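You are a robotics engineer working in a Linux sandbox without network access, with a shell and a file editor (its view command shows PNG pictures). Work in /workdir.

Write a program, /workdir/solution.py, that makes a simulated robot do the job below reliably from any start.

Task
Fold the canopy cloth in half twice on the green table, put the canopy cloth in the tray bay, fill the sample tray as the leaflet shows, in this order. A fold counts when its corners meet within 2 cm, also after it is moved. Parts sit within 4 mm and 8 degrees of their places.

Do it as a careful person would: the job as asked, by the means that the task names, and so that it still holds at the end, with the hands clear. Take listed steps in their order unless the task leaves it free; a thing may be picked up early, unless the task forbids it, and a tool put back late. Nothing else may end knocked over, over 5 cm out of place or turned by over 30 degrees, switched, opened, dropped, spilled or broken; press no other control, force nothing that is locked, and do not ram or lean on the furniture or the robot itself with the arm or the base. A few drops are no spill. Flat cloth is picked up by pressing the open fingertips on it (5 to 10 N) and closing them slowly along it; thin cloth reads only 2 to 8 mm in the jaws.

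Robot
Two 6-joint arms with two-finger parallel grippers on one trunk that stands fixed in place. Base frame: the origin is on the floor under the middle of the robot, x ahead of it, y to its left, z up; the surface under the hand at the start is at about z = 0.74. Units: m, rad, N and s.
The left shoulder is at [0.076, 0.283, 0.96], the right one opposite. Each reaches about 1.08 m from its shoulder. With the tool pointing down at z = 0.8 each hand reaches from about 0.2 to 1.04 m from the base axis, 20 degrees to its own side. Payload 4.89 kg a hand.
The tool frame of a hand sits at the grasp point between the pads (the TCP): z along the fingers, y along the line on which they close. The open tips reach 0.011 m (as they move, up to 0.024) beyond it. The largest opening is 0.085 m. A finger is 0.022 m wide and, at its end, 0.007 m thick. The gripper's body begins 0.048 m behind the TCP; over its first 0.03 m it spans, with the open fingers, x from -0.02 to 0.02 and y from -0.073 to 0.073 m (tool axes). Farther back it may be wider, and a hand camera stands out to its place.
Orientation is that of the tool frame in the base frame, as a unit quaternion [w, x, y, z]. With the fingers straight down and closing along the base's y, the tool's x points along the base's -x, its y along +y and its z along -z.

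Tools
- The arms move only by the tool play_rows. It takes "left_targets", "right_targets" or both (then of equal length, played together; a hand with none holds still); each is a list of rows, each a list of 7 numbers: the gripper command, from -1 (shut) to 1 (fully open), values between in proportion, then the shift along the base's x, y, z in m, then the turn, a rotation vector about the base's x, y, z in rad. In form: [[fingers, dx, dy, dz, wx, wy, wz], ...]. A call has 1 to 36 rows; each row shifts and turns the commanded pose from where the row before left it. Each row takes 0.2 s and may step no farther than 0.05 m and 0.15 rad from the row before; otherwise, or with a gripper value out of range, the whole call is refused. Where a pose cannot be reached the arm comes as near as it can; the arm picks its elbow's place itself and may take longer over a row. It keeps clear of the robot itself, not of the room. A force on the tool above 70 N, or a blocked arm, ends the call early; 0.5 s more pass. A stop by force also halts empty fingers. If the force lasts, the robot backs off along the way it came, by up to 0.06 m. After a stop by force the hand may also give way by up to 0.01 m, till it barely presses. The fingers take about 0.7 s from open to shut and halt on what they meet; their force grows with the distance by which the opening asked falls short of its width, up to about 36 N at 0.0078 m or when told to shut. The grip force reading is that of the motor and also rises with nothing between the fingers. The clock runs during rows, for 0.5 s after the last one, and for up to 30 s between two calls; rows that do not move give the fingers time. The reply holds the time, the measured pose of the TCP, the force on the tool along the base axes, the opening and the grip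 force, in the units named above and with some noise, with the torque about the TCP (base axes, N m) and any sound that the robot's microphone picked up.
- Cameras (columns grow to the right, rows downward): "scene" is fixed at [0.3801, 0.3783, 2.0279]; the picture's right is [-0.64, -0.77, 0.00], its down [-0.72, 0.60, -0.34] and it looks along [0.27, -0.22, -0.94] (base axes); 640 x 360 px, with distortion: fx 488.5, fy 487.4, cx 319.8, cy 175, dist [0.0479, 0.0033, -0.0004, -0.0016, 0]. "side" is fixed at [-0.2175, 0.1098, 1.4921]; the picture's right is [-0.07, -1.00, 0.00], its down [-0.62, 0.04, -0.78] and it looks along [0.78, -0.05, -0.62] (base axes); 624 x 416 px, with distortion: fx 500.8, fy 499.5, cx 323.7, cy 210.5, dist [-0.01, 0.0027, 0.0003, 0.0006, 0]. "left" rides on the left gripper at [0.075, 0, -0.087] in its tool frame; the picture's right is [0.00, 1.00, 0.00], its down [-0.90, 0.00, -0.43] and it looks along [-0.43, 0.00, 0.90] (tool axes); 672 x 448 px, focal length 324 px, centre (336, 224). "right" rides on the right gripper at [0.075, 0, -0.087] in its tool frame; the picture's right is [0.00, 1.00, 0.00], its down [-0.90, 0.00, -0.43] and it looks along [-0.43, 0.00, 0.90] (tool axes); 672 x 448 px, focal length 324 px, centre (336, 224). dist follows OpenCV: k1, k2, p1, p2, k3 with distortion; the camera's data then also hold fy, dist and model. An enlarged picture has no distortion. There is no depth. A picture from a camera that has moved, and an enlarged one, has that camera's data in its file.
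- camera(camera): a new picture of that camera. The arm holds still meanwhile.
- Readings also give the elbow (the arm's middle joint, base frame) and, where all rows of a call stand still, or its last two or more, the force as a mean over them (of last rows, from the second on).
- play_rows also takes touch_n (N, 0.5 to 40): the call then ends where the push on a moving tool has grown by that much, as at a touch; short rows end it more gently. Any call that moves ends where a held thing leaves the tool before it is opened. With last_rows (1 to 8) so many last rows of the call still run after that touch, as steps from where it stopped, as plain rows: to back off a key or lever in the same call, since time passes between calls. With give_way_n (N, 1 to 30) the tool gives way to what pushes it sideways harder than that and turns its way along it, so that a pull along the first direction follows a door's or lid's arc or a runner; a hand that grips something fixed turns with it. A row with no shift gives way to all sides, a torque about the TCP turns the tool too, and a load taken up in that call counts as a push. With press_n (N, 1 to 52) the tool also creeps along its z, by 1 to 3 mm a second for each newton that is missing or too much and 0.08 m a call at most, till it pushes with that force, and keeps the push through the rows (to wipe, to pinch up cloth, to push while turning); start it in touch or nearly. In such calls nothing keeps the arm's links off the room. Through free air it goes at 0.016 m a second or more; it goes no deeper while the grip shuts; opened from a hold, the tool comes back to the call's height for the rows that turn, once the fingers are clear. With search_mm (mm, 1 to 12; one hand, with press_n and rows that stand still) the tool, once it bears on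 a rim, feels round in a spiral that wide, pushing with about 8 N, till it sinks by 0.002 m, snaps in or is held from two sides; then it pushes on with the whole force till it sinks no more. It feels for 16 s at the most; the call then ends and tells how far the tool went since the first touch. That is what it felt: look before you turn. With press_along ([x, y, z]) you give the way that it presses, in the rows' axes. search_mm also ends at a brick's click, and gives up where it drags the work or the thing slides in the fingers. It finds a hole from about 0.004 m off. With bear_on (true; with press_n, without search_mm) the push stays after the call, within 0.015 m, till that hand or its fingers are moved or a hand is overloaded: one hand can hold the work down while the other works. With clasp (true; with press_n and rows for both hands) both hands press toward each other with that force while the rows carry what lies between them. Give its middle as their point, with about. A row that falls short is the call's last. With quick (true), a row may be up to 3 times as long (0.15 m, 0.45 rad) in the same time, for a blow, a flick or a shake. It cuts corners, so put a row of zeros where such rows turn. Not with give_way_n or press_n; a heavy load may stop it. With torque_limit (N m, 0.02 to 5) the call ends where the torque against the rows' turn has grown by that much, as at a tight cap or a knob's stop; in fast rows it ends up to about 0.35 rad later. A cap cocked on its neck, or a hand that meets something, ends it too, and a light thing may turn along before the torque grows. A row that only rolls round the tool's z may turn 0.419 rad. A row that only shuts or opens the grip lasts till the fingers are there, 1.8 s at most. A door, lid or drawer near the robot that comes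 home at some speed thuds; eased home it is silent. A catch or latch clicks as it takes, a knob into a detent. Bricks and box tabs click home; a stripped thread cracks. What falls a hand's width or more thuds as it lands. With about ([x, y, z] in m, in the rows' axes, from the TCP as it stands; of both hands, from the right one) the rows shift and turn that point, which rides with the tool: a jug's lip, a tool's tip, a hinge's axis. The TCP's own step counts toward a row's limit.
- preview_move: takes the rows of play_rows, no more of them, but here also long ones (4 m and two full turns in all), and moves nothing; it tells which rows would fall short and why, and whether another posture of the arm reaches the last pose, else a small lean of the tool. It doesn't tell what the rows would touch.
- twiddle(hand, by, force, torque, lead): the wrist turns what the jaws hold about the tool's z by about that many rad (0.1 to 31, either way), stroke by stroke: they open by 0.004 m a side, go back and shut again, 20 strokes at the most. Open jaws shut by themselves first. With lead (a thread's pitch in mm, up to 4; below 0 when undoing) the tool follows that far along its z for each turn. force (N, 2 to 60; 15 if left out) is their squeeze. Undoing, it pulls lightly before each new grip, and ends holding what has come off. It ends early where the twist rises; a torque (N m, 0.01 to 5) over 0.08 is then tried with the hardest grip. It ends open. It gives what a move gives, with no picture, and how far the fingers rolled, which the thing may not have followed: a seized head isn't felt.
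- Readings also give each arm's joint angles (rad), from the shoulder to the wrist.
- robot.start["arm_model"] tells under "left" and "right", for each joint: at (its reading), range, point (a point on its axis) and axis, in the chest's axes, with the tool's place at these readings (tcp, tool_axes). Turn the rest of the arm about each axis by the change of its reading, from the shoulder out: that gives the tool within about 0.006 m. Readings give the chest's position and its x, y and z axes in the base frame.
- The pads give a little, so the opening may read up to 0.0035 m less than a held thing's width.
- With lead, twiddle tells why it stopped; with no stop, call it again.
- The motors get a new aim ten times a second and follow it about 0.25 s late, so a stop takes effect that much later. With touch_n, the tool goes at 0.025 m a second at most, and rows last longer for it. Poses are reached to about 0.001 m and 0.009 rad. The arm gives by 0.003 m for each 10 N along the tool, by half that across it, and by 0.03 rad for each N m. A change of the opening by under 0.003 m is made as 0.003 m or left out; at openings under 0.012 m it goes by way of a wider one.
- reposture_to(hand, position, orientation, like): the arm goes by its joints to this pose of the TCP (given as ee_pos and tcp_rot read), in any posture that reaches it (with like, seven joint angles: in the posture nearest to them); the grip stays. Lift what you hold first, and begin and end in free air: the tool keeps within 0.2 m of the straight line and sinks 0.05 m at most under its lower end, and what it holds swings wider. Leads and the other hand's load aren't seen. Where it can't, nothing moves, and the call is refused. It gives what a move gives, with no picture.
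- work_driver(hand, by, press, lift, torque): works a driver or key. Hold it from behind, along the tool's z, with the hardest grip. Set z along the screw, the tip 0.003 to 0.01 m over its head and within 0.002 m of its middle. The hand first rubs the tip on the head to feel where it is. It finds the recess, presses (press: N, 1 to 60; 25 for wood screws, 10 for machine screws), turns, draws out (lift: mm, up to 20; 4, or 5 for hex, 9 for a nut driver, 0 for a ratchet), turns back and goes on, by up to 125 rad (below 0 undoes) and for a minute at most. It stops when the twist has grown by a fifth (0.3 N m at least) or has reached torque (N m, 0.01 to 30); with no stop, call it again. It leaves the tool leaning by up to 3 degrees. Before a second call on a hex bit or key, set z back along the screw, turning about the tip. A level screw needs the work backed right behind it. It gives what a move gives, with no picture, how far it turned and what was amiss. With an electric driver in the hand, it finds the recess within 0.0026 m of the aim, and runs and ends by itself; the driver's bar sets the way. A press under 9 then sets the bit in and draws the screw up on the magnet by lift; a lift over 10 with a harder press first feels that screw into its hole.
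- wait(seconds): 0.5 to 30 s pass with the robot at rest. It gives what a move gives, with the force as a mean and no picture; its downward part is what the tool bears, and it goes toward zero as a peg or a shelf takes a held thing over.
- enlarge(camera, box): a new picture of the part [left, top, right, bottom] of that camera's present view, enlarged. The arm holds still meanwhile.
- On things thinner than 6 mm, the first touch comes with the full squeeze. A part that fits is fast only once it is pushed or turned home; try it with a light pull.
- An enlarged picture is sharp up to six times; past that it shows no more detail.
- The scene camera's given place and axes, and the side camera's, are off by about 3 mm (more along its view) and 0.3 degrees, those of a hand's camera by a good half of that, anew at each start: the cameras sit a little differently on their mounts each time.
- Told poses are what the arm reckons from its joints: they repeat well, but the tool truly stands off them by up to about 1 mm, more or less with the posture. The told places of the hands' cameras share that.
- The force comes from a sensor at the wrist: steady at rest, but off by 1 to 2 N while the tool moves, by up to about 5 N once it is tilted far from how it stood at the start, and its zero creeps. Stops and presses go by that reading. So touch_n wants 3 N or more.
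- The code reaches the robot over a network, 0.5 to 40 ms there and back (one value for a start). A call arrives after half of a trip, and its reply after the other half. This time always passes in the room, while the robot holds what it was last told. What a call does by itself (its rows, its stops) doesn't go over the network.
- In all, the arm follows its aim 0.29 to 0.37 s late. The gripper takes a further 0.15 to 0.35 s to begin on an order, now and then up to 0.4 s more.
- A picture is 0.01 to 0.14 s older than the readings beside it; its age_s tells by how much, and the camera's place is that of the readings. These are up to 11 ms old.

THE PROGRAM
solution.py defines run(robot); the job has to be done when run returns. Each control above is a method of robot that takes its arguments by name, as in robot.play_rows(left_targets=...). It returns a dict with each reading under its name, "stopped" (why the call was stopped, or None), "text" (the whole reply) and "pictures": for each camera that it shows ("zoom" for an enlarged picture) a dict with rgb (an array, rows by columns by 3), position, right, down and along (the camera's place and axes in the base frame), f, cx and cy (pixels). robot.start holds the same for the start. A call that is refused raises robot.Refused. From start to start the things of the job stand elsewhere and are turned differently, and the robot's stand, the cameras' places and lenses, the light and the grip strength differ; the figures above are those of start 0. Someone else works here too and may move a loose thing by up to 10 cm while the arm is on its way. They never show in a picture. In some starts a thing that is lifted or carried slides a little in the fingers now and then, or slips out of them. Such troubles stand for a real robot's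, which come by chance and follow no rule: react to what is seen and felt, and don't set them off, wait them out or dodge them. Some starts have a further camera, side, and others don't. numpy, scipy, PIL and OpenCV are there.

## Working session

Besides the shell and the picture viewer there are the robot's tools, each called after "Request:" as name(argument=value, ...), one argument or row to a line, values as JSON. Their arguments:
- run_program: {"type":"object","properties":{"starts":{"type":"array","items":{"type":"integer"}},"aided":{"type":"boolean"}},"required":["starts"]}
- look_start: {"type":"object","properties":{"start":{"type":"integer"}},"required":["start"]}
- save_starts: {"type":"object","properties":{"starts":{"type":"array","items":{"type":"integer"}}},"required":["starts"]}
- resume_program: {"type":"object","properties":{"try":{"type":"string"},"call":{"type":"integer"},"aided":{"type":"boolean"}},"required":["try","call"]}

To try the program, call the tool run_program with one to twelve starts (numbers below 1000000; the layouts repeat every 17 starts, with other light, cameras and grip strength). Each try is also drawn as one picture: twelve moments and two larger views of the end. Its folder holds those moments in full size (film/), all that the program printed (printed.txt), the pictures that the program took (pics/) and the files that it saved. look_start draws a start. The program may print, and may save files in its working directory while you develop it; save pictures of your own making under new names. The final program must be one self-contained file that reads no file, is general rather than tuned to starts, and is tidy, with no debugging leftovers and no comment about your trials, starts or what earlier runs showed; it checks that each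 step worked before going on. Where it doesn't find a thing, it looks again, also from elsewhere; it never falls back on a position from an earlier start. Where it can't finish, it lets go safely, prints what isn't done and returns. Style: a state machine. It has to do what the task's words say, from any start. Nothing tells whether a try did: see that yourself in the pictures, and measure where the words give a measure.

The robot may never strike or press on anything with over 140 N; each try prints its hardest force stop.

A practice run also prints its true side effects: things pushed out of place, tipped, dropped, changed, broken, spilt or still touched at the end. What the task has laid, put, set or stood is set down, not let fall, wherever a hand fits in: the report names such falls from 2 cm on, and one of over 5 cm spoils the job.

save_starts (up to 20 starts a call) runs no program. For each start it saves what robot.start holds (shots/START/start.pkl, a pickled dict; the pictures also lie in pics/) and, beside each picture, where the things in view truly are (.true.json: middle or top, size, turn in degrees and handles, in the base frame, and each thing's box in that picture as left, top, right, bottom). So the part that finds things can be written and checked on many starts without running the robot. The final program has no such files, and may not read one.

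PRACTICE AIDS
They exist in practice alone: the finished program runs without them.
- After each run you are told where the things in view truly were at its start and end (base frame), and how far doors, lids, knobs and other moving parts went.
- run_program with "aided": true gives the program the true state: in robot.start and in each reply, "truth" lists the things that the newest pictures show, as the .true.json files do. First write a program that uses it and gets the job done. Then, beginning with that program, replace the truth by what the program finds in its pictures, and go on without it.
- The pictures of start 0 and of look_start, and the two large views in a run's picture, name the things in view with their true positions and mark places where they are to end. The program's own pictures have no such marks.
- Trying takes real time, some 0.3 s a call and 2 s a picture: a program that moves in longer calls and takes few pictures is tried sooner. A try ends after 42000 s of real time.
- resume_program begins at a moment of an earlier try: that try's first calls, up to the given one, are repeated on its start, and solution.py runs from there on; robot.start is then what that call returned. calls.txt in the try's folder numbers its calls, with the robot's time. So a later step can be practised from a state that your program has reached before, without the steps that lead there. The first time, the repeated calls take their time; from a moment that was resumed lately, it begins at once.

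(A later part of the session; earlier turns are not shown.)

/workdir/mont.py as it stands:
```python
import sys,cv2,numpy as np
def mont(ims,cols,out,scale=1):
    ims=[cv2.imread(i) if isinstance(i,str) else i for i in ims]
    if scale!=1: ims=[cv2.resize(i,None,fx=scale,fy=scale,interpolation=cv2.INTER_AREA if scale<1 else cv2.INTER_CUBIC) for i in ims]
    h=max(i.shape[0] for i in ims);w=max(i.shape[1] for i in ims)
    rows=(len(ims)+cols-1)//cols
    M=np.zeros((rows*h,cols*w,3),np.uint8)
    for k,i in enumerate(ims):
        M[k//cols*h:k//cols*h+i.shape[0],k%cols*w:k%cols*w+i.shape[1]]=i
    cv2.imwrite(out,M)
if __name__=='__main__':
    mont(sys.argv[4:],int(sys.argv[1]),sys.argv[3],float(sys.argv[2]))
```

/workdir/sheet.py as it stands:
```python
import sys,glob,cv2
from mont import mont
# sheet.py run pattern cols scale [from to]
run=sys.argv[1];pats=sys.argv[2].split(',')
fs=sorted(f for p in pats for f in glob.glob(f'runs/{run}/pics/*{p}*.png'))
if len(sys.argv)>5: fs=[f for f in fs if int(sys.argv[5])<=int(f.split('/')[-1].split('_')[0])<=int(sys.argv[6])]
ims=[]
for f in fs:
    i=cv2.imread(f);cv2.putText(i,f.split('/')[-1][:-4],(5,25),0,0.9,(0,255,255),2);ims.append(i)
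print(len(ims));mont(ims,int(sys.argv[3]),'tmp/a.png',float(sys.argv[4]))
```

View /workdir/tmp/a.png

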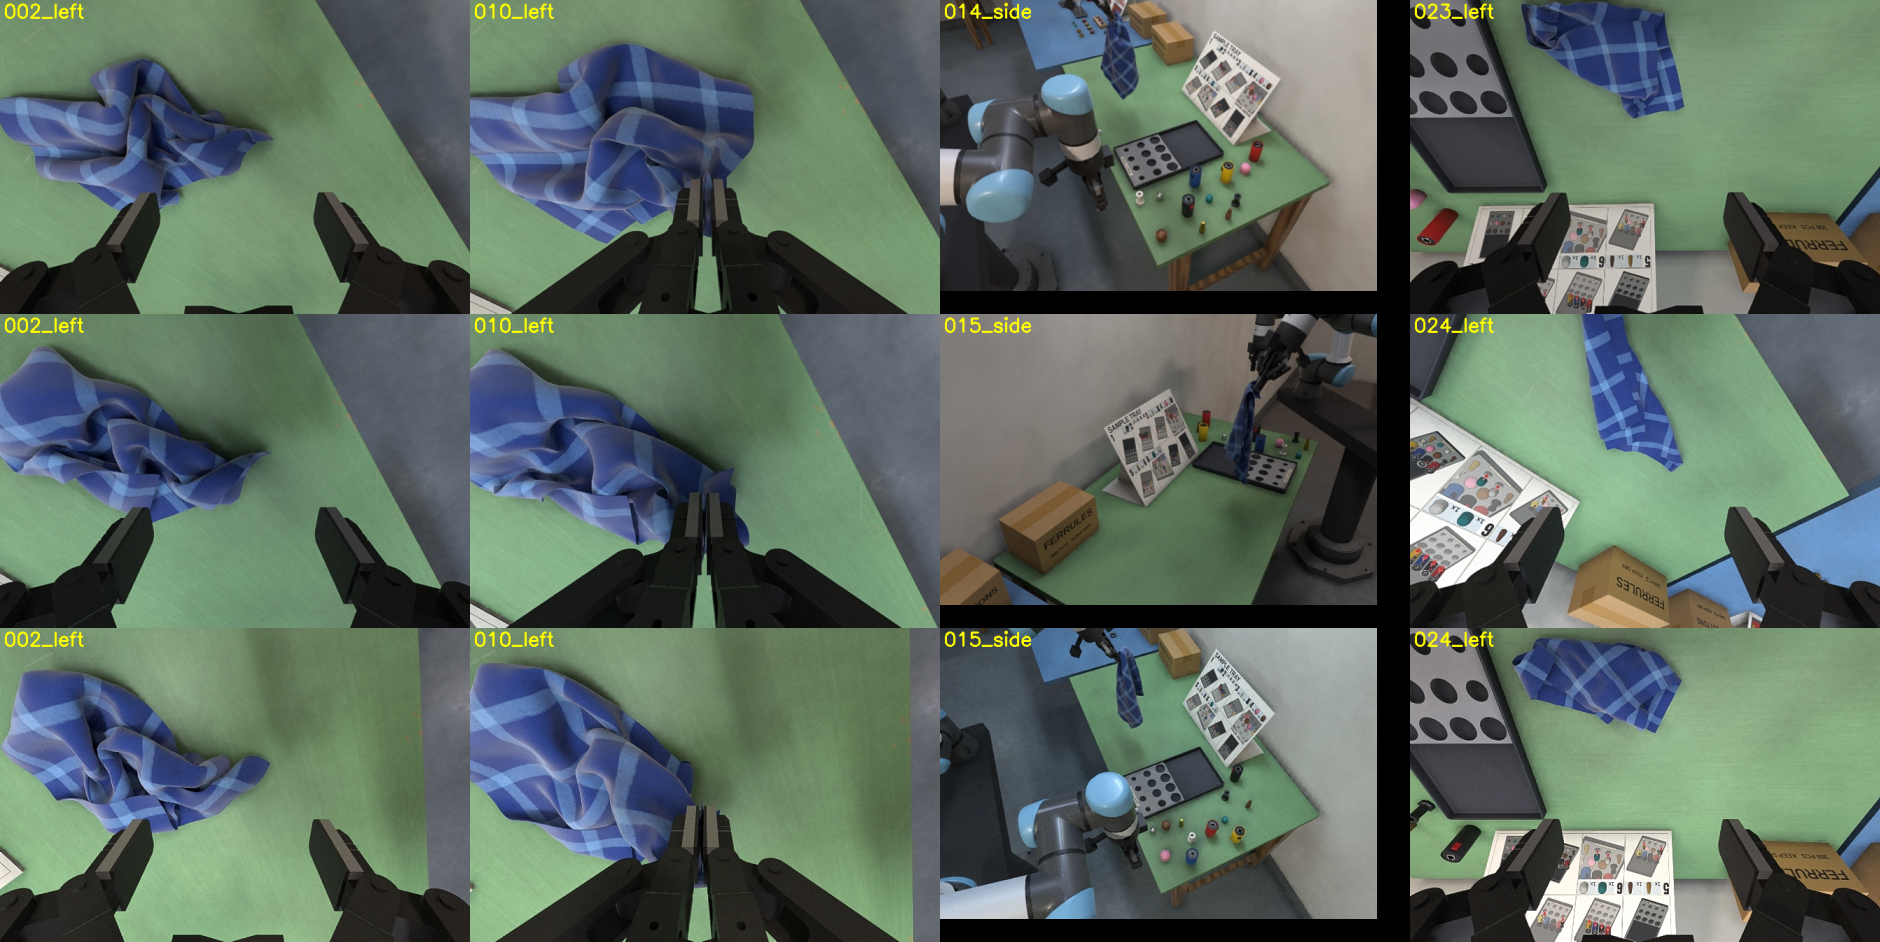

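```bash
cd /workdir; mkdir -p src
cat > src/a_base.py <<'E'
import cv2
import numpy as np
from scipy import ndimage, optimize
from scipy.spatial.transform import Rotation

HANDS = ("left", "right")
UP = np.array([0.0, 0.0, 1.0])
FINGERS_DOWN = Rotation.from_quat([0, 1, 0, 0])
JAW_MAX = 0.085


# ---------------------------------------------------------------- geometry

def norm(v):
    return float(np.linalg.norm(v))


def unit(v):
    v = np.asarray(v, float)
    return v / max(norm(v), 1e-9)


def wrap(angle, period=2 * np.pi):
    return (angle + period / 2) % period - period / 2


def heading(v):
    return float(np.arctan2(v[1], v[0]))


def toward(angle):
    return np.array([np.cos(angle), np.sin(angle)])


def left_of(v):
    return np.array([-v[1], v[0]])


def at(xy, z):
    return np.array([xy[0], xy[1], z], float)


class Frame:
    """A level frame, given by its origin and turn in the robot's base frame."""

    def __init__(self, origin, yaw):
        self.origin = np.array(origin, float)
        self.yaw = float(yaw)
        self.axes = Rotation.from_euler("z", yaw).as_matrix()

    def to_base(self, p):
        return self.origin + np.asarray(p) @ self.axes.T

    def from_base(self, p):
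        return (np.asarray(p) - self.origin) @ self.axes


class Pose:
    """A tool pose: place, turn about the upright, and the lean of the fingers.

    With no lean the hand's camera sits opposite to toward(yaw) and the jaws
    close across it. The lean is a level vector: where the fingers point, in rad.
    """

    def __init__(self, p, yaw, lean=(0.0, 0.0)):
        self.p = np.array(p, float)
        self.yaw = float(yaw)
        self.lean = np.array(lean, float)

    @property
    def rot(self):
        tip = Rotation.from_rotvec([self.lean[1], -self.lean[0], 0.0])
        return tip * Rotation.from_euler("z", self.yaw) * FINGERS_DOWN

    @staticmethod
    def of(p, rot):
        z = rot.apply(UP)
        lean = unit(z[:2]) * np.arccos(np.clip(-z[2], -1, 1))
        level = Rotation.from_rotvec([-lean[1], lean[0], 0.0]) * rot
        return Pose(p, heading(level.apply([-1.0, 0, 0])), lean)

    def moved(self, shift):
        return Pose(self.p + shift, self.yaw, self.lean)

    def placed(self, p):
        return Pose(p, self.yaw, self.lean)

    def blend(self, other, s):
        return Pose(self.p + s * (other.p - self.p), self.yaw + s * (other.yaw - self.yaw),
                    self.lean + s * (other.lean - self.lean))


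class View:
    """A picture with its camera's data, in a given frame."""

    def __init__(self, picture, frame):
        self.rgb = np.asarray(picture["rgb"])
        self.height, self.width = self.rgb.shape[:2]
        self.eye = frame.from_base(picture["position"])
        axes = np.array([picture[k] for k in ("right", "down", "along")], float) @ frame.axes
        self.axes = Rotation.from_matrix(axes).as_matrix()
        self.focal = np.array([picture["f"], picture.get("fy", picture["f"])], float)
        self.centre = np.array([picture["cx"], picture["cy"]], float) - 0.5
        self.dist = np.array(picture.get("dist", np.zeros(5)), float)

    def _bend(self, n):
        k1, k2, p1, p2, k3 = self.dist[:5]
        x, y = n[..., 0], n[..., 1]
        r2 = np.minimum(x * x + y * y, 3.0)
        k = 1 + r2 * (k1 + r2 * (k2 + r2 * k3))
        return np.stack([x * k + 2 * p1 * x * y + p2 * (r2 + 2 * x * x),
                         y * k + p1 * (r2 + 2 * y * y) + 2 * p2 * x * y], -1)

    def pixel(self, points):
        c = (np.asarray(points, float) - self.eye) @ self.axes.T
        n = c[..., :2] / np.maximum(c[..., 2:], 1e-4)
        return (self._bend(n) if self.dist.any() else n) * self.focal + self.centre

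    def ray(self, pixels):
        seen = (np.asarray(pixels, float) - self.centre) / self.focal
        n = seen
        if self.dist.any():
            for _ in range(6):
                n = n + seen - self._bend(n)
        return np.concatenate([n, np.ones_like(n[..., :1])], -1) @ self.axes

    def ground(self, pixels, z=0.0):
        ray = self.ray(pixels)
        return self.eye + ray * ((z - self.eye[2]) / ray[..., 2:])

    def shows(self, points, margin=0):
        uv = self.pixel(points)
        return ((uv >= margin) & (uv <= np.array([self.width, self.height]) - 1 - margin)).all(-1)

    def sample(self, points, image=None):
        """The picture's values at a 2-D array of points; 0 outside of it."""
        uv = np.clip(self.pixel(points), -9, 9999).astype(np.float32)
        return cv2.remap(self.rgb if image is None else image, uv[..., 0], uv[..., 1], cv2.INTER_LINEAR)


class Grid:
    """A raster over the table: columns along x, rows along y."""

    def __init__(self, low, high, step):
        self.low, self.step = np.array(low, float), step
        self.size = np.round((np.array(high) - self.low) / step).astype(int) + 1

    def points(self, z=0.0):
        x, y = np.meshgrid(*(self.low[k] + self.step * np.arange(self.size[k]) for k in (0, 1)))
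        return np.stack([x, y, np.full_like(x, z)], -1)

    def cell(self, xy):
        return (np.asarray(xy)[..., :2] - self.low) / self.step

    def place(self, cells):
        return self.low + self.step * np.asarray(cells)

    def read(self, image, xy):
        cells = self.cell(xy)
        return ndimage.map_coordinates(image, [cells[..., 1], cells[..., 0]], order=1, output=float)


# ---------------------------------------------------------------- the robot

class Arm:
    """What one arm can reach, from the robot's own model of it."""

    def __init__(self, start, hand):
        model = start["arm_model"][hand]
        point = np.array(model["point"]) + start["chest position"]
        tcp = np.array(model["tcp"]) + start["chest position"]
        across = np.array(model["axis"][1])
        self.root = at(point[0], point[1][2])
        self.upper = norm(np.cross(point[3] - point[1], across))
        self.fore = norm(np.cross(point[4] - point[3], across))
        self.offset = float((point[5] - point[0]) @ across)
        self.wrist = float((point[6] - point[5]) @ np.cross(across, UP))
        self.tool = norm(np.cross(tcp - point[5], model["axis"][5]))

    def posture(self, p, rot):
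        """The share of its length that the arm stretches, the wrist's roll and the arm's bearing."""
        x, _, z = rot.as_matrix().T
        w = p - self.tool * z - self.root
        bearing = heading(w) - np.arcsin(np.clip(self.offset / max(norm(w[:2]), 1e-6), -1, 1))
        outward = unit(np.cross(z, at(left_of(toward(bearing)), 0)))
        w = w - self.wrist * outward
        stretch = np.hypot(w[:2] @ toward(bearing), w[2]) / (self.upper + self.fore)
        roll = np.arctan2(np.cross(-x, outward) @ z, -x @ outward)
        return float(stretch), float(roll), float(bearing)


class Rig:
    """Moves and pictures, in the frame of the work place."""

    STRETCH = 0.985
    ROLL = 2.9

    def __init__(self, robot):
        self.robot = robot
        self.last = robot.start
        self.arms = {hand: Arm(robot.start, hand) for hand in HANDS}
        self.jaws = {hand: JAW_MAX for hand in HANDS}
        self.frame = Frame([0, 0, 0], 0)

    def call(self, control, **arguments):
        reply = getattr(self.robot, control)(**arguments)
        if "left_ee_pos" in reply:
            self.last = reply
        return reply

    def view(self, camera):
        return View(self.call("camera", camera=camera)["pictures"][camera], self.frame)

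    def zoom(self, camera, box):
        reply = self.call("enlarge", camera=camera, box=[int(round(v)) for v in box])
        return View(reply["pictures"]["zoom"], self.frame)

    def wait(self, seconds):
        self.call("wait", seconds=seconds)

    def width(self, hand):
        return self.last[hand + "_width"]

    def force(self, hand):
        return np.array(self.last[hand + "_contact_force"]) @ self.frame.axes

    def pose(self, hand):
        w, x, y, z = self.last[hand + "_tcp_rot"]
        rot = Rotation.from_euler("z", -self.frame.yaw) * Rotation.from_quat([x, y, z, w])
        return Pose.of(self.frame.from_base(self.last[hand + "_ee_pos"]), rot)

    def posture(self, hand, pose):
        rot = Rotation.from_euler("z", self.frame.yaw) * pose.rot
        stretch, roll, bearing = self.arms[hand].posture(self.frame.to_base(pose.p), rot)
        return stretch, roll, bearing - self.frame.yaw

    def bearing(self, hand, p):
        """The yaw at which the hand at p has its camera toward the arm."""
        return self.posture(hand, Pose(p, 0.0))[2]

    def reaches(self, hand, pose):
        stretch, roll, _ = self.posture(hand, pose)
        return stretch <= self.STRETCH and abs(roll) <= self.ROLL

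    def leaned(self, hand, p, yaw, way=None, least=0.0, most=1.3):
        """The pose at p that leans as little along way as the reach allows, or None."""
        way = toward(self.bearing(hand, p)) if way is None else way
        for lean in np.arange(least, most + 1e-6, 0.04):
            pose = Pose(p, yaw, lean * way)
            if self.reaches(hand, pose):
                return pose
        return None

    def _unwound(self, hand, pose):
        bearing = self.bearing(hand, pose.p)
        return Pose(pose.p, bearing + wrap(pose.yaw - bearing), pose.lean)

    def move(self, paths, speed=0.22, turn=0.7, jaws=None, **options):
        """Takes each hand through its list of poses, both in step; True unless it was stopped."""
        for hand, opening in (jaws or {}).items():
            self.jaws[hand] = opening
        paths = {hand: [self._unwound(hand, pose) for pose in [self.pose(hand)] + list(path)]
                 for hand, path in paths.items()}
        legs = len(next(iter(paths.values()))) - 1
        spans = [max(max(norm(p[k + 1].p - p[k].p) / speed,
                         (abs(p[k + 1].yaw - p[k].yaw) + norm(p[k + 1].lean - p[k].lean)) / turn, 1e-6)
                     for p in paths.values()) for k in range(legs)]
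        ends = np.concatenate([[0], np.cumsum(spans)])
        count = int(np.ceil(ends[-1] / 0.2))
        pace = np.ones(count) if count < 3 else np.array([0.35, 0.75] + [1.0] * (count - 2) + [0.7, 0.3])
        marks = np.interp(np.cumsum(pace) / pace.sum() * ends[-1], ends, np.arange(legs + 1))
        rows = {}
        for hand, path in paths.items():
            poses = [path[0]]
            for mark in marks:
                k = min(int(mark), legs - 1)
                poses.append(path[k].blend(path[k + 1], mark - k))
            rows[hand] = [self.row(hand, b.p - a.p, (b.rot * a.rot.inv()).as_rotvec())
                          for a, b in zip(poses, poses[1:])]
        return self.play(rows, **options)

    def go(self, hand, *poses, jaws=None, **options):
        return self.move({hand: poses}, jaws=None if jaws is None else {hand: jaws}, **options)

    def row(self, hand, shift=(0, 0, 0), spin=(0, 0, 0), jaws=None):
        opening = self.jaws[hand] if jaws is None else jaws
        command = np.clip(2 * opening / JAW_MAX - 1, -1, 1)
        return [float(v) for v in (command, *self.frame.axes @ shift, *self.frame.axes @ spin)]

    def play(self, rows, **options):
        count = len(next(iter(rows.values())))
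        for first in range(0, count, 36):
            part = {hand + "_targets": r[first:first + 36] for hand, r in rows.items()}
            if self.call("play_rows", **part, **options)["stopped"]:
                return False
        return True

    def set_jaws(self, jaws):
        self.jaws.update(jaws)
        self.play({hand: [self.row(hand)] for hand in jaws})
E
cat > src/dbg.py <<'E'

import pickle
np.set_printoptions(precision=3, suppress=True, linewidth=200)
class DRig(Rig):
    def __init__(s, robot):
        Rig.__init__(s, robot); s.T = {}; s.n = 0; s.log = []
        for t in robot.start.get('truth') or []: s.T[t['name']] = t
    def truth_frame(s):
        if 'green table' not in s.T: s.call('camera', camera='scene')
        tb = s.T['green table']; s.frame = Frame(tb['top'], np.radians(tb['yaw']))
    def call(s, c, **k):
        r = Rig.call(s, c, **k); s.n += 1
        for t in r.get('truth') or []: s.T[t['name']] = t
        if r.get('pictures'): s.log.append((s.n, r.get('truth'), {k: v for k, v in s.last.items() if k not in ('pictures', 'text', 'truth', 'arm_model')})); pickle.dump(s.log, open('log.pkl', 'wb'))
        for l in r['text'].split('\n'):
            if c == 'play_rows' and not l.startswith(('time', 'left_', 'right_', 'chest', 'left joints', 'right joints')) and 'as much as was asked' not in l: print('  !', s.n, l[:150])
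        return r
    def rep(s, h, tag=''):
        print(s.n, tag, 't', s.last['time'], h[0], s.pose(h).p, 'F', s.force(h).round(1), 'w', s.width(h), 'gf', s.last[h + '_grip_force'])
    def corners(s):
        return s.frame.from_base(s.T['canopy cloth']['own_corners'])
    def cl(s, cam='scene'):
        v = s.view(cam); c = s.T['canopy cloth']
        print(s.n, 'cloth', (s.corners() * 1000).round().astype(int).tolist(), c['lies_open'], round(c['top_z'] - .74, 3), {k: v for k, v in c.items() if k not in ('own_corners', 'lies_open', 'top_z', 'corners', 'centre', 'name')})
        return v
E
cat > src/x_pinch.py <<'E'

def pinch_pose(rig, hand, xy, axis):
    best = None
    for yaw in (axis + np.pi / 2, axis - np.pi / 2):
        b = rig.bearing(hand, at(xy, 0))
        way = toward(yaw) * np.sign(np.cos(yaw - b))
        pose = rig.leaned(hand, at(xy, 0.03), yaw, way, most=0.9)
        if pose is not None:
            cost = abs(wrap(yaw - b))
            if best is None or cost < best[0]: best = cost, pose
    return best and best[1]
def over(rig, hand, p, yaw=None):
    return rig.leaned(hand, p, rig.bearing(hand, p) if yaw is None else yaw)
def pinch(rig, hand, pose, w=0.04, press=7, n=8):
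    lean = norm(pose.lean)
    tip = at(pose.p[:2] - unit(pose.lean) * (0.022 * np.sin(lean) - 0.011 * np.cos(lean) * (lean > 0.05)), 0.023 * np.cos(lean) + 0.011 * np.sin(lean))
    pose = pose.placed(tip)
    rig.go(hand, over(rig, hand, tip + 0.08 * UP, pose.yaw), pose.moved(0.03 * UP), pose.moved(0.008 * UP), jaws=w)
    rig.go(hand, pose.moved(-0.01 * UP), touch_n=4); rig.rep(hand, 'touch')
    ws = [w] + list(np.linspace(w, 0, n + 1)) + [0]
    rig.play({hand: [rig.row(hand, jaws=x) for x in ws]}, press_n=press); rig.jaws[hand] = 0; rig.rep(hand, 'pinch')
    rig.go(hand, pose.moved(0.02 * UP)); rig.rep(hand, 'lift')
    return rig.width(hand) > 0.0008
def look(rig, hand, xy, h=0.3):
    p = at(xy, h); b = rig.bearing(hand, p)
    for back in np.arange(0.06, 0.3, 0.02):
        pose = Pose(p - at(back * toward(b), 0), b)
        if rig.reaches(hand, pose): break
    rig.go(hand, pose, jaws=JAW_MAX)
    return rig.cl(hand)
E
cat > build.sh <<'E'
#!/bin/bash
# build.sh a b c -> solution.py ; stdin appended if "-" is given
cd /workdir/src; cat "$@" > /workdir/solution.py; python3 -m py_compile /workdir/solution.py
E
chmod +x build.sh; ./build.sh a_base.py dbg.py x_pinch.py - <<'E'
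def run(robot):
    rig=DRig(robot);rig.truth_frame()
    C=rig.corners();m=rig.frame.from_base(rig.T['canopy cloth']['centre'])
    look(rig,'left',m)
    for h in HANDS: print(h,rig.posture(h,rig.pose(h)),rig.last[h+'_joint angles'])
    for h,k in (('left',3),('right',2)):
        d=unit((m-C[k])[:2])
        pinch(rig,h,pinch_pose(rig,h,C[k][:2]+0.03*d,heading(d)))
        if h=='left': rig.go(h,over(rig,h,[-0.16,-0.08,0.06],np.pi/2),speed=0.1)
    def both(y,z,half=0.11,**k):
        rig.move({'left':[over(rig,'left',[-0.05-half,y,z],np.pi/2)],'right':[over(rig,'right',[-0.05+half,y,z],np.pi/2)]},**k)
    both(-0.15,0.33,0.1,speed=0.15)
    rig.cl('side')
    for half in (0.11,0.115,0.12,0.125):
        both(-0.15,0.33,half);rig.wait(0.5);rig.rep('left');rig.rep('right')
    rig.cl('side')
    both(-0.0,0.3,0.12,speed=0.1)
    both(-0.25,0.05,0.12,speed=0.1)
    both(-0.29,0.03,0.12,speed=0.1)
    rig.set_jaws({'left':0.04,'right':0.04})
    both(-0.29,0.15,0.12)
    rig.go('right',Pose([0.45,-0.35,0.3],np.pi/2))
    look(rig,'left',[-0.05,-0.17])
    rig.cl()
E
```

```text
(no output)
```

Request:
run_program(
  starts=[13],
  aided=true,
)

```text
start 13: the program ran to its end; ended at 52 s after 31 calls; force stops 0; side effects: none; picture: runs/006_start13/film.png
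truly, at the start (base frame, m): canopy cloth middle [0.786, 0.164, 0.755], its own corners [[0.693, 0.246, 0.75], [0.749, 0.184, 0.741], [0.86, 0.074, 0.741], [0.874, 0.23, 0.741]], 30% lying open; green table top [0.94, 0.11, 0.74], turned -90.0 degrees; tray bay top [0.914, -0.115, 0.745], turned -90.0 degrees; red sample handle middle [1.101, -0.28, 0.779], turned 7.0 degrees; black sample handle middle [0.761, -0.376, 0.779], turned -84.0 degrees; blue sample handle middle [0.839, -0.284, 0.779], turned -156.0 degrees; yellow sample handle middle [0.946, -0.316, 0.779], turned 156.0 degrees; black sample runner middle [0.92, -0.416, 0.762], turned 129.0 degrees; white sample runner middle [0.64, -0.269, 0.762], turned 38.0 degrees; brown sample knob middle [0.647, -0.419, 0.759], turned 22.0 degrees; pink sample knob middle [1.031, -0.316, 0.759], turned 139.0 degrees; brown sample ferrule middle [0.866, -0.45, 0.767], turned -27.0 degrees; gold sample ferrule middle [0.767, -0.454, 0.767], turned 173.0 degrees; silver sample finial middle [0.703, -0.287, 0.755], turned 145.0 degrees; teal sample finial middle [0.848, -0.367, 0.755], turned 15.0 degrees; sample tray middle [0.822, -0.115, 0.752], turned -90.0 degrees
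truly, at the end (base frame, m): canopy cloth middle [0.719, 0.152, 0.744], its own corners [[0.816, 0.291, 0.758], [0.835, 0.027, 0.741], [0.705, 0.11, 0.741], [0.667, 0.292, 0.741]], 63% lying open; green table top [0.94, 0.11, 0.74], turned -90.0 degrees; tray bay top [0.914, -0.115, 0.745], turned -90.0 degrees; red sample handle middle [1.101, -0.28, 0.779], turned 7.0 degrees; black sample handle middle [0.761, -0.376, 0.779], turned -84.0 degrees; blue sample handle middle [0.839, -0.284, 0.779], turned -156.0 degrees; yellow sample handle middle [0.946, -0.316, 0.779], turned 156.0 degrees; black sample runner middle [0.92, -0.416, 0.762], turned 129.0 degrees; white sample runner middle [0.64, -0.269, 0.762], turned 38.0 degrees; brown sample knob middle [0.647, -0.419, 0.759], turned 22.0 degrees; pink sample knob middle [1.031, -0.316, 0.759], turned 139.0 degrees; brown sample ferrule middle [0.866, -0.45, 0.767], turned -27.0 degrees; gold sample ferrule middle [0.767, -0.454, 0.767], turned 173.0 degrees; silver sample finial middle [0.703, -0.287, 0.755], turned 145.0 degrees; teal sample finial middle [0.848, -0.367, 0.755], turned 15.0 degrees; sample tray middle [0.822, -0.115, 0.752], turned -90.0 degrees
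2 cloth [[-136, -247, 10], [-74, -191, 1], [36, -80, 1], [-120, -66, 1]] 0.3 0.053 {}
left (0.832242087817563, 0.0034863865520286816, 1.4071696239656457) [0.164, 0.515, 0.0, 1.176, 1.689, 1.569, 0.003]
right (0.5361203741739262, 0.20348062424080865, 1.3673157025540879) [-0.202, -0.119, 0.0, 2.012, 1.894, 1.571, -0.202]
4 touch t 5.7 l [-0.102 -0.09   0.024] F [0.5 0.1 1.3] w 0.0399 gf 0.1
5 pinch t 9.2 l [-0.101 -0.089  0.025] F [-0.1 -1.6  8. ] w 0.002 gf 31.0
6 lift t 10.0 l [-0.103 -0.091  0.039] F [ 0.3 -0.2  0. ] w 0.002 gf 30.9
9 touch t 18.2 r [ 0.008 -0.093  0.024] F [ 0.1 -0.5  1.5] w 0.0408 gf 0.4
10 pinch t 21.7 r [ 0.007 -0.093  0.026] F [ 0.5 -1.9  7.8] w 0.0015 gf 30.7
11 lift t 22.6 r [ 0.008 -0.092  0.039] F [-0.3  0.3 -0.2] w 0.0015 gf 30.4
13 cloth [[-132, -192, 95], [62, -162, 124], [59, -114, 254], [-163, -155, 290]] 0.19 0.325 {}
15  t 27.5 l [-0.159 -0.15   0.33 ] F [4.3 0.2 0.2] w 0.002 gf 30.4
15  t 27.5 r [ 0.058 -0.15   0.33 ] F [-3.8 -0.1  0.4] w 0.0015 gf 30.6
17  t 29.4 l [-0.163 -0.15   0.33 ] F [9.2 0.1 0.3] w 0.002 gf 30.7
17  t 29.4 r [ 0.063 -0.151  0.33 ] F [-9.8  0.4  0.1] w 0.0015 gf 30.9
19  t 31.5 l [-0.167 -0.15   0.33 ] F [18.6 -0.   1.1] w 0.002 gf 31.0
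19  t 31.5 r [ 0.066 -0.151  0.33 ] F [-18.3  -0.6   0. ] w 0.0015 gf 30.4
21  t 33.4 l [-0.17  -0.15   0.331] F [31.7  0.7  1.1] w 0.0024 gf 30.2
21  t 33.4 r [ 0.07  -0.151  0.33 ] F [-31.9  -0.9   0.5] w 0.002 gf 30.9
22 cloth [[-141, -156, 107], [73, -144, 122], [34, -79, 278], [-184, -154, 290]] 0.18 0.325 {}
  ! 26 left hand out of reach, approached as far as the arm can: row 1 (row 1: the arm can't take that pose from this posture; short by 0.0 m and 0.07 rad)
  ! 26 right hand out of reach, approached as far as the arm can: row 1 (row 1: the arm can't take that pose from this posture; short by 0.0 m and 0.07 rad)
30 cloth [[-181, -124, 18], [83, -105, 1], [0, -235, 1], [-182, -273, 1]] 0.63 0.028 {}
31 cloth [[-181, -124, 18], [83, -105, 1], [0, -235, 1], [-182, -273, 1]] 0.63 0.028 {}
```

```bash
cd /workdir; python3 sheet.py '006_start*' left,side 2 1 1 999
```

```text
4
```

View /workdir/tmp/a.png

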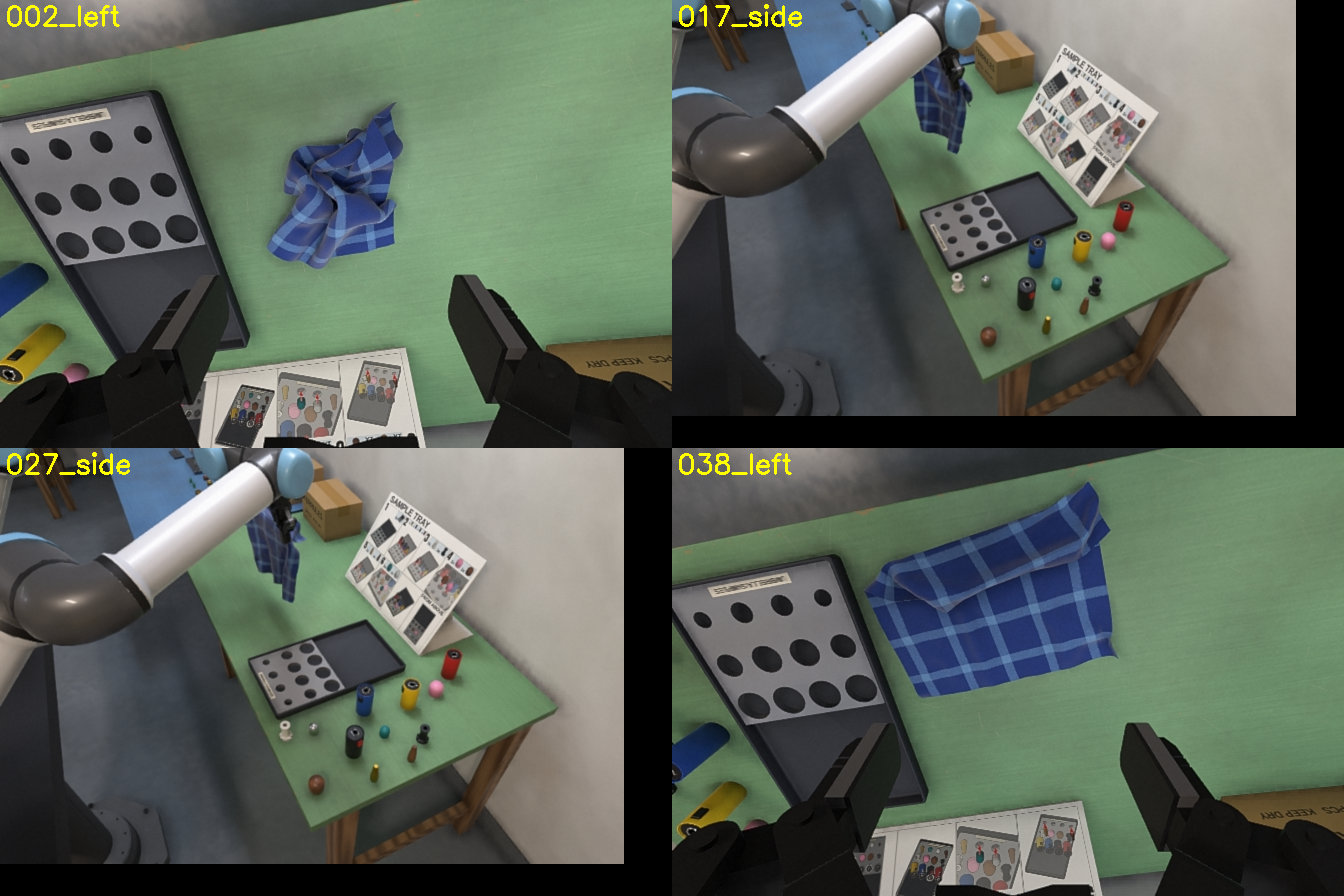

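```bash
cd /workdir; cat > dev.py <<'E'
import json,glob,pickle,sys,os,cv2,numpy as np
from mont import mont
np.set_printoptions(precision=3,suppress=True,linewidth=200)
def load_src(*names):
    g={}
    for n in names: exec(compile(open('/workdir/src/'+n).read(),n,'exec'),g)
    return g
def pic(png):
    d=json.load(open(png[:-4]+'.json'));d['rgb']=cv2.imread(png)[:,:,::-1].copy();return d
def start_truth(s):
    T={}
    for f in glob.glob(f'/workdir/shots/{s%17}/pics/*.true.json'):
        for t in json.load(open(f))['things']: T[t['name']]=t
    return T
def table(s):
    t=start_truth(s)['green table'];return t['top'],np.radians(t['yaw'])
def save(im,name='a'): cv2.imwrite(f'/workdir/tmp/{name}.png',im[:,:,::-1] if im.ndim==3 else im)
E
python3 - <<'E'
from dev import *
globals().update(load_src('a_base.py'))
F=Frame(*table(13));v=View(pic('runs/006_start13/pics/038_left.png'),F)
g=Grid([-0.24,-0.35],[0.14,-0.07],0.0003)
im=v.sample(g.points(0.001))[::-1].copy()
for x in np.arange(-0.24,0.14,0.02): cv2.putText(im,f'{x*100:.0f}',(int((x+0.24)/0.0003),20),0,0.5,(255,255,0))
save(im)
import mujoco;print(mujoco.__version__)
E
ls runs/006_start13; tail -5 runs/006_start13/calls.txt
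```

```text
3.10.0
calls.txt
film
film.png
log.pkl
pics
printed.txt
solution.py
27 47.1 s play_rows
28 50.2 s play_rows
29 52.2 s play_rows
30 52.3 s camera
31 52.3 s camera
```

View /workdir/tmp/a.png

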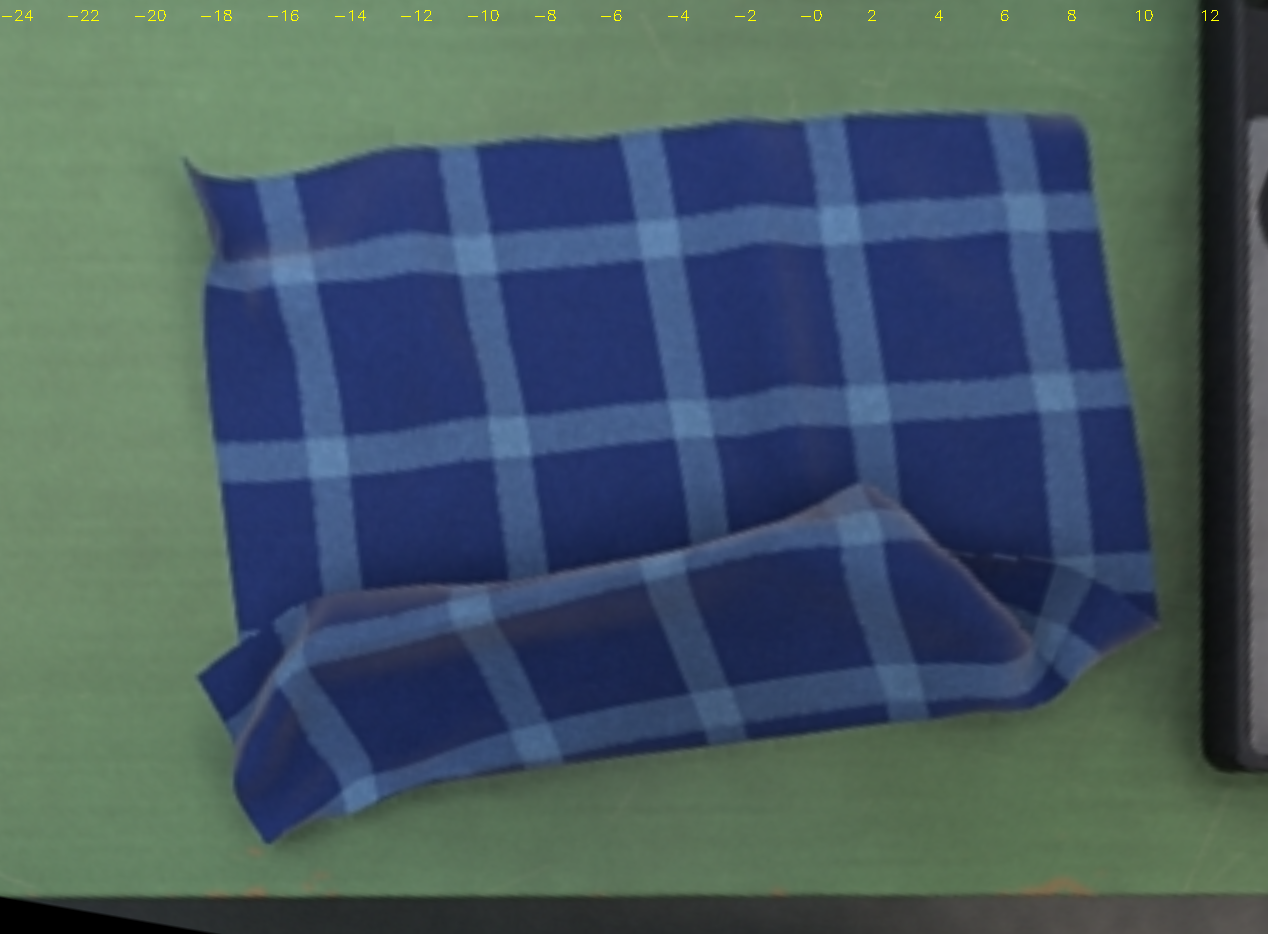

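```bash
cd /workdir; cat >> src/x_pinch.py <<'E'
def zoom_on(rig, hand, v, pts, pad=0.05):
    pts = np.asarray(pts)
    box = np.array([p + [dx, dy, 0] for p in pts for dx in (-pad, pad) for dy in (-pad, pad)])
    uv = v.pixel(box); lo, hi = np.maximum(uv.min(0), 0), np.minimum(uv.max(0), [v.width, v.height])
    return rig.zoom(hand, [*lo, *hi])
def outline(rig):
    c = rig.T['canopy cloth']
    return np.vstack([rig.frame.from_base(c['corners']), rig.corners()])
def drag_lay(rig, hand, S, E):
    S, E = np.array(S), np.array(E)
    rig.go(hand, over(rig, hand, at(rig.pose(hand).p, 0.2), rig.pose(hand).yaw), over(rig, hand, at(S, 0.39)))
    rig.go(hand, *[over(rig, hand, at(S + s * (E - S), z)) for s, z in ((0.15, 0.33), (0.5, 0.19), (0.9, 0.05), (1, 0.032))], speed=0.14)
    rig.set_jaws({hand: 0.04})
    rig.go(hand, rig.pose(hand).moved(0.03 * UP))
E
./build.sh a_base.py dbg.py x_pinch.py - <<'E'
import time
def run(robot):
    rig=DRig(robot);rig.truth_frame()
    t0=time.time()
    for it in range(2):
        C=rig.corners();m=rig.frame.from_base(rig.T['canopy cloth']['centre'])
        if it==0:
            v=look(rig,'left',m);zoom_on(rig,'left',v,outline(rig),0.03)
            k=0
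        else: k=(k+2)%4
        d=unit((m-C[k])[:2])
        p=pinch_pose(rig,'left',C[k][:2]+0.033*d,heading(d))
        if p is None: p=pinch_pose(rig,'left',C[k][:2]+0.033*d,rig.bearing('left',C[k])+np.pi/2)
        if not pinch(rig,'left',p): break
        drag_lay(rig,'left',[0.08,-0.3],[-0.27,-0.13])
        v=look(rig,'left',[-0.1,-0.21]);zoom_on(rig,'left',v,outline(rig),0.03)
    print(t0%10000,time.time()%10000)
E
```

```text
(no output)
```

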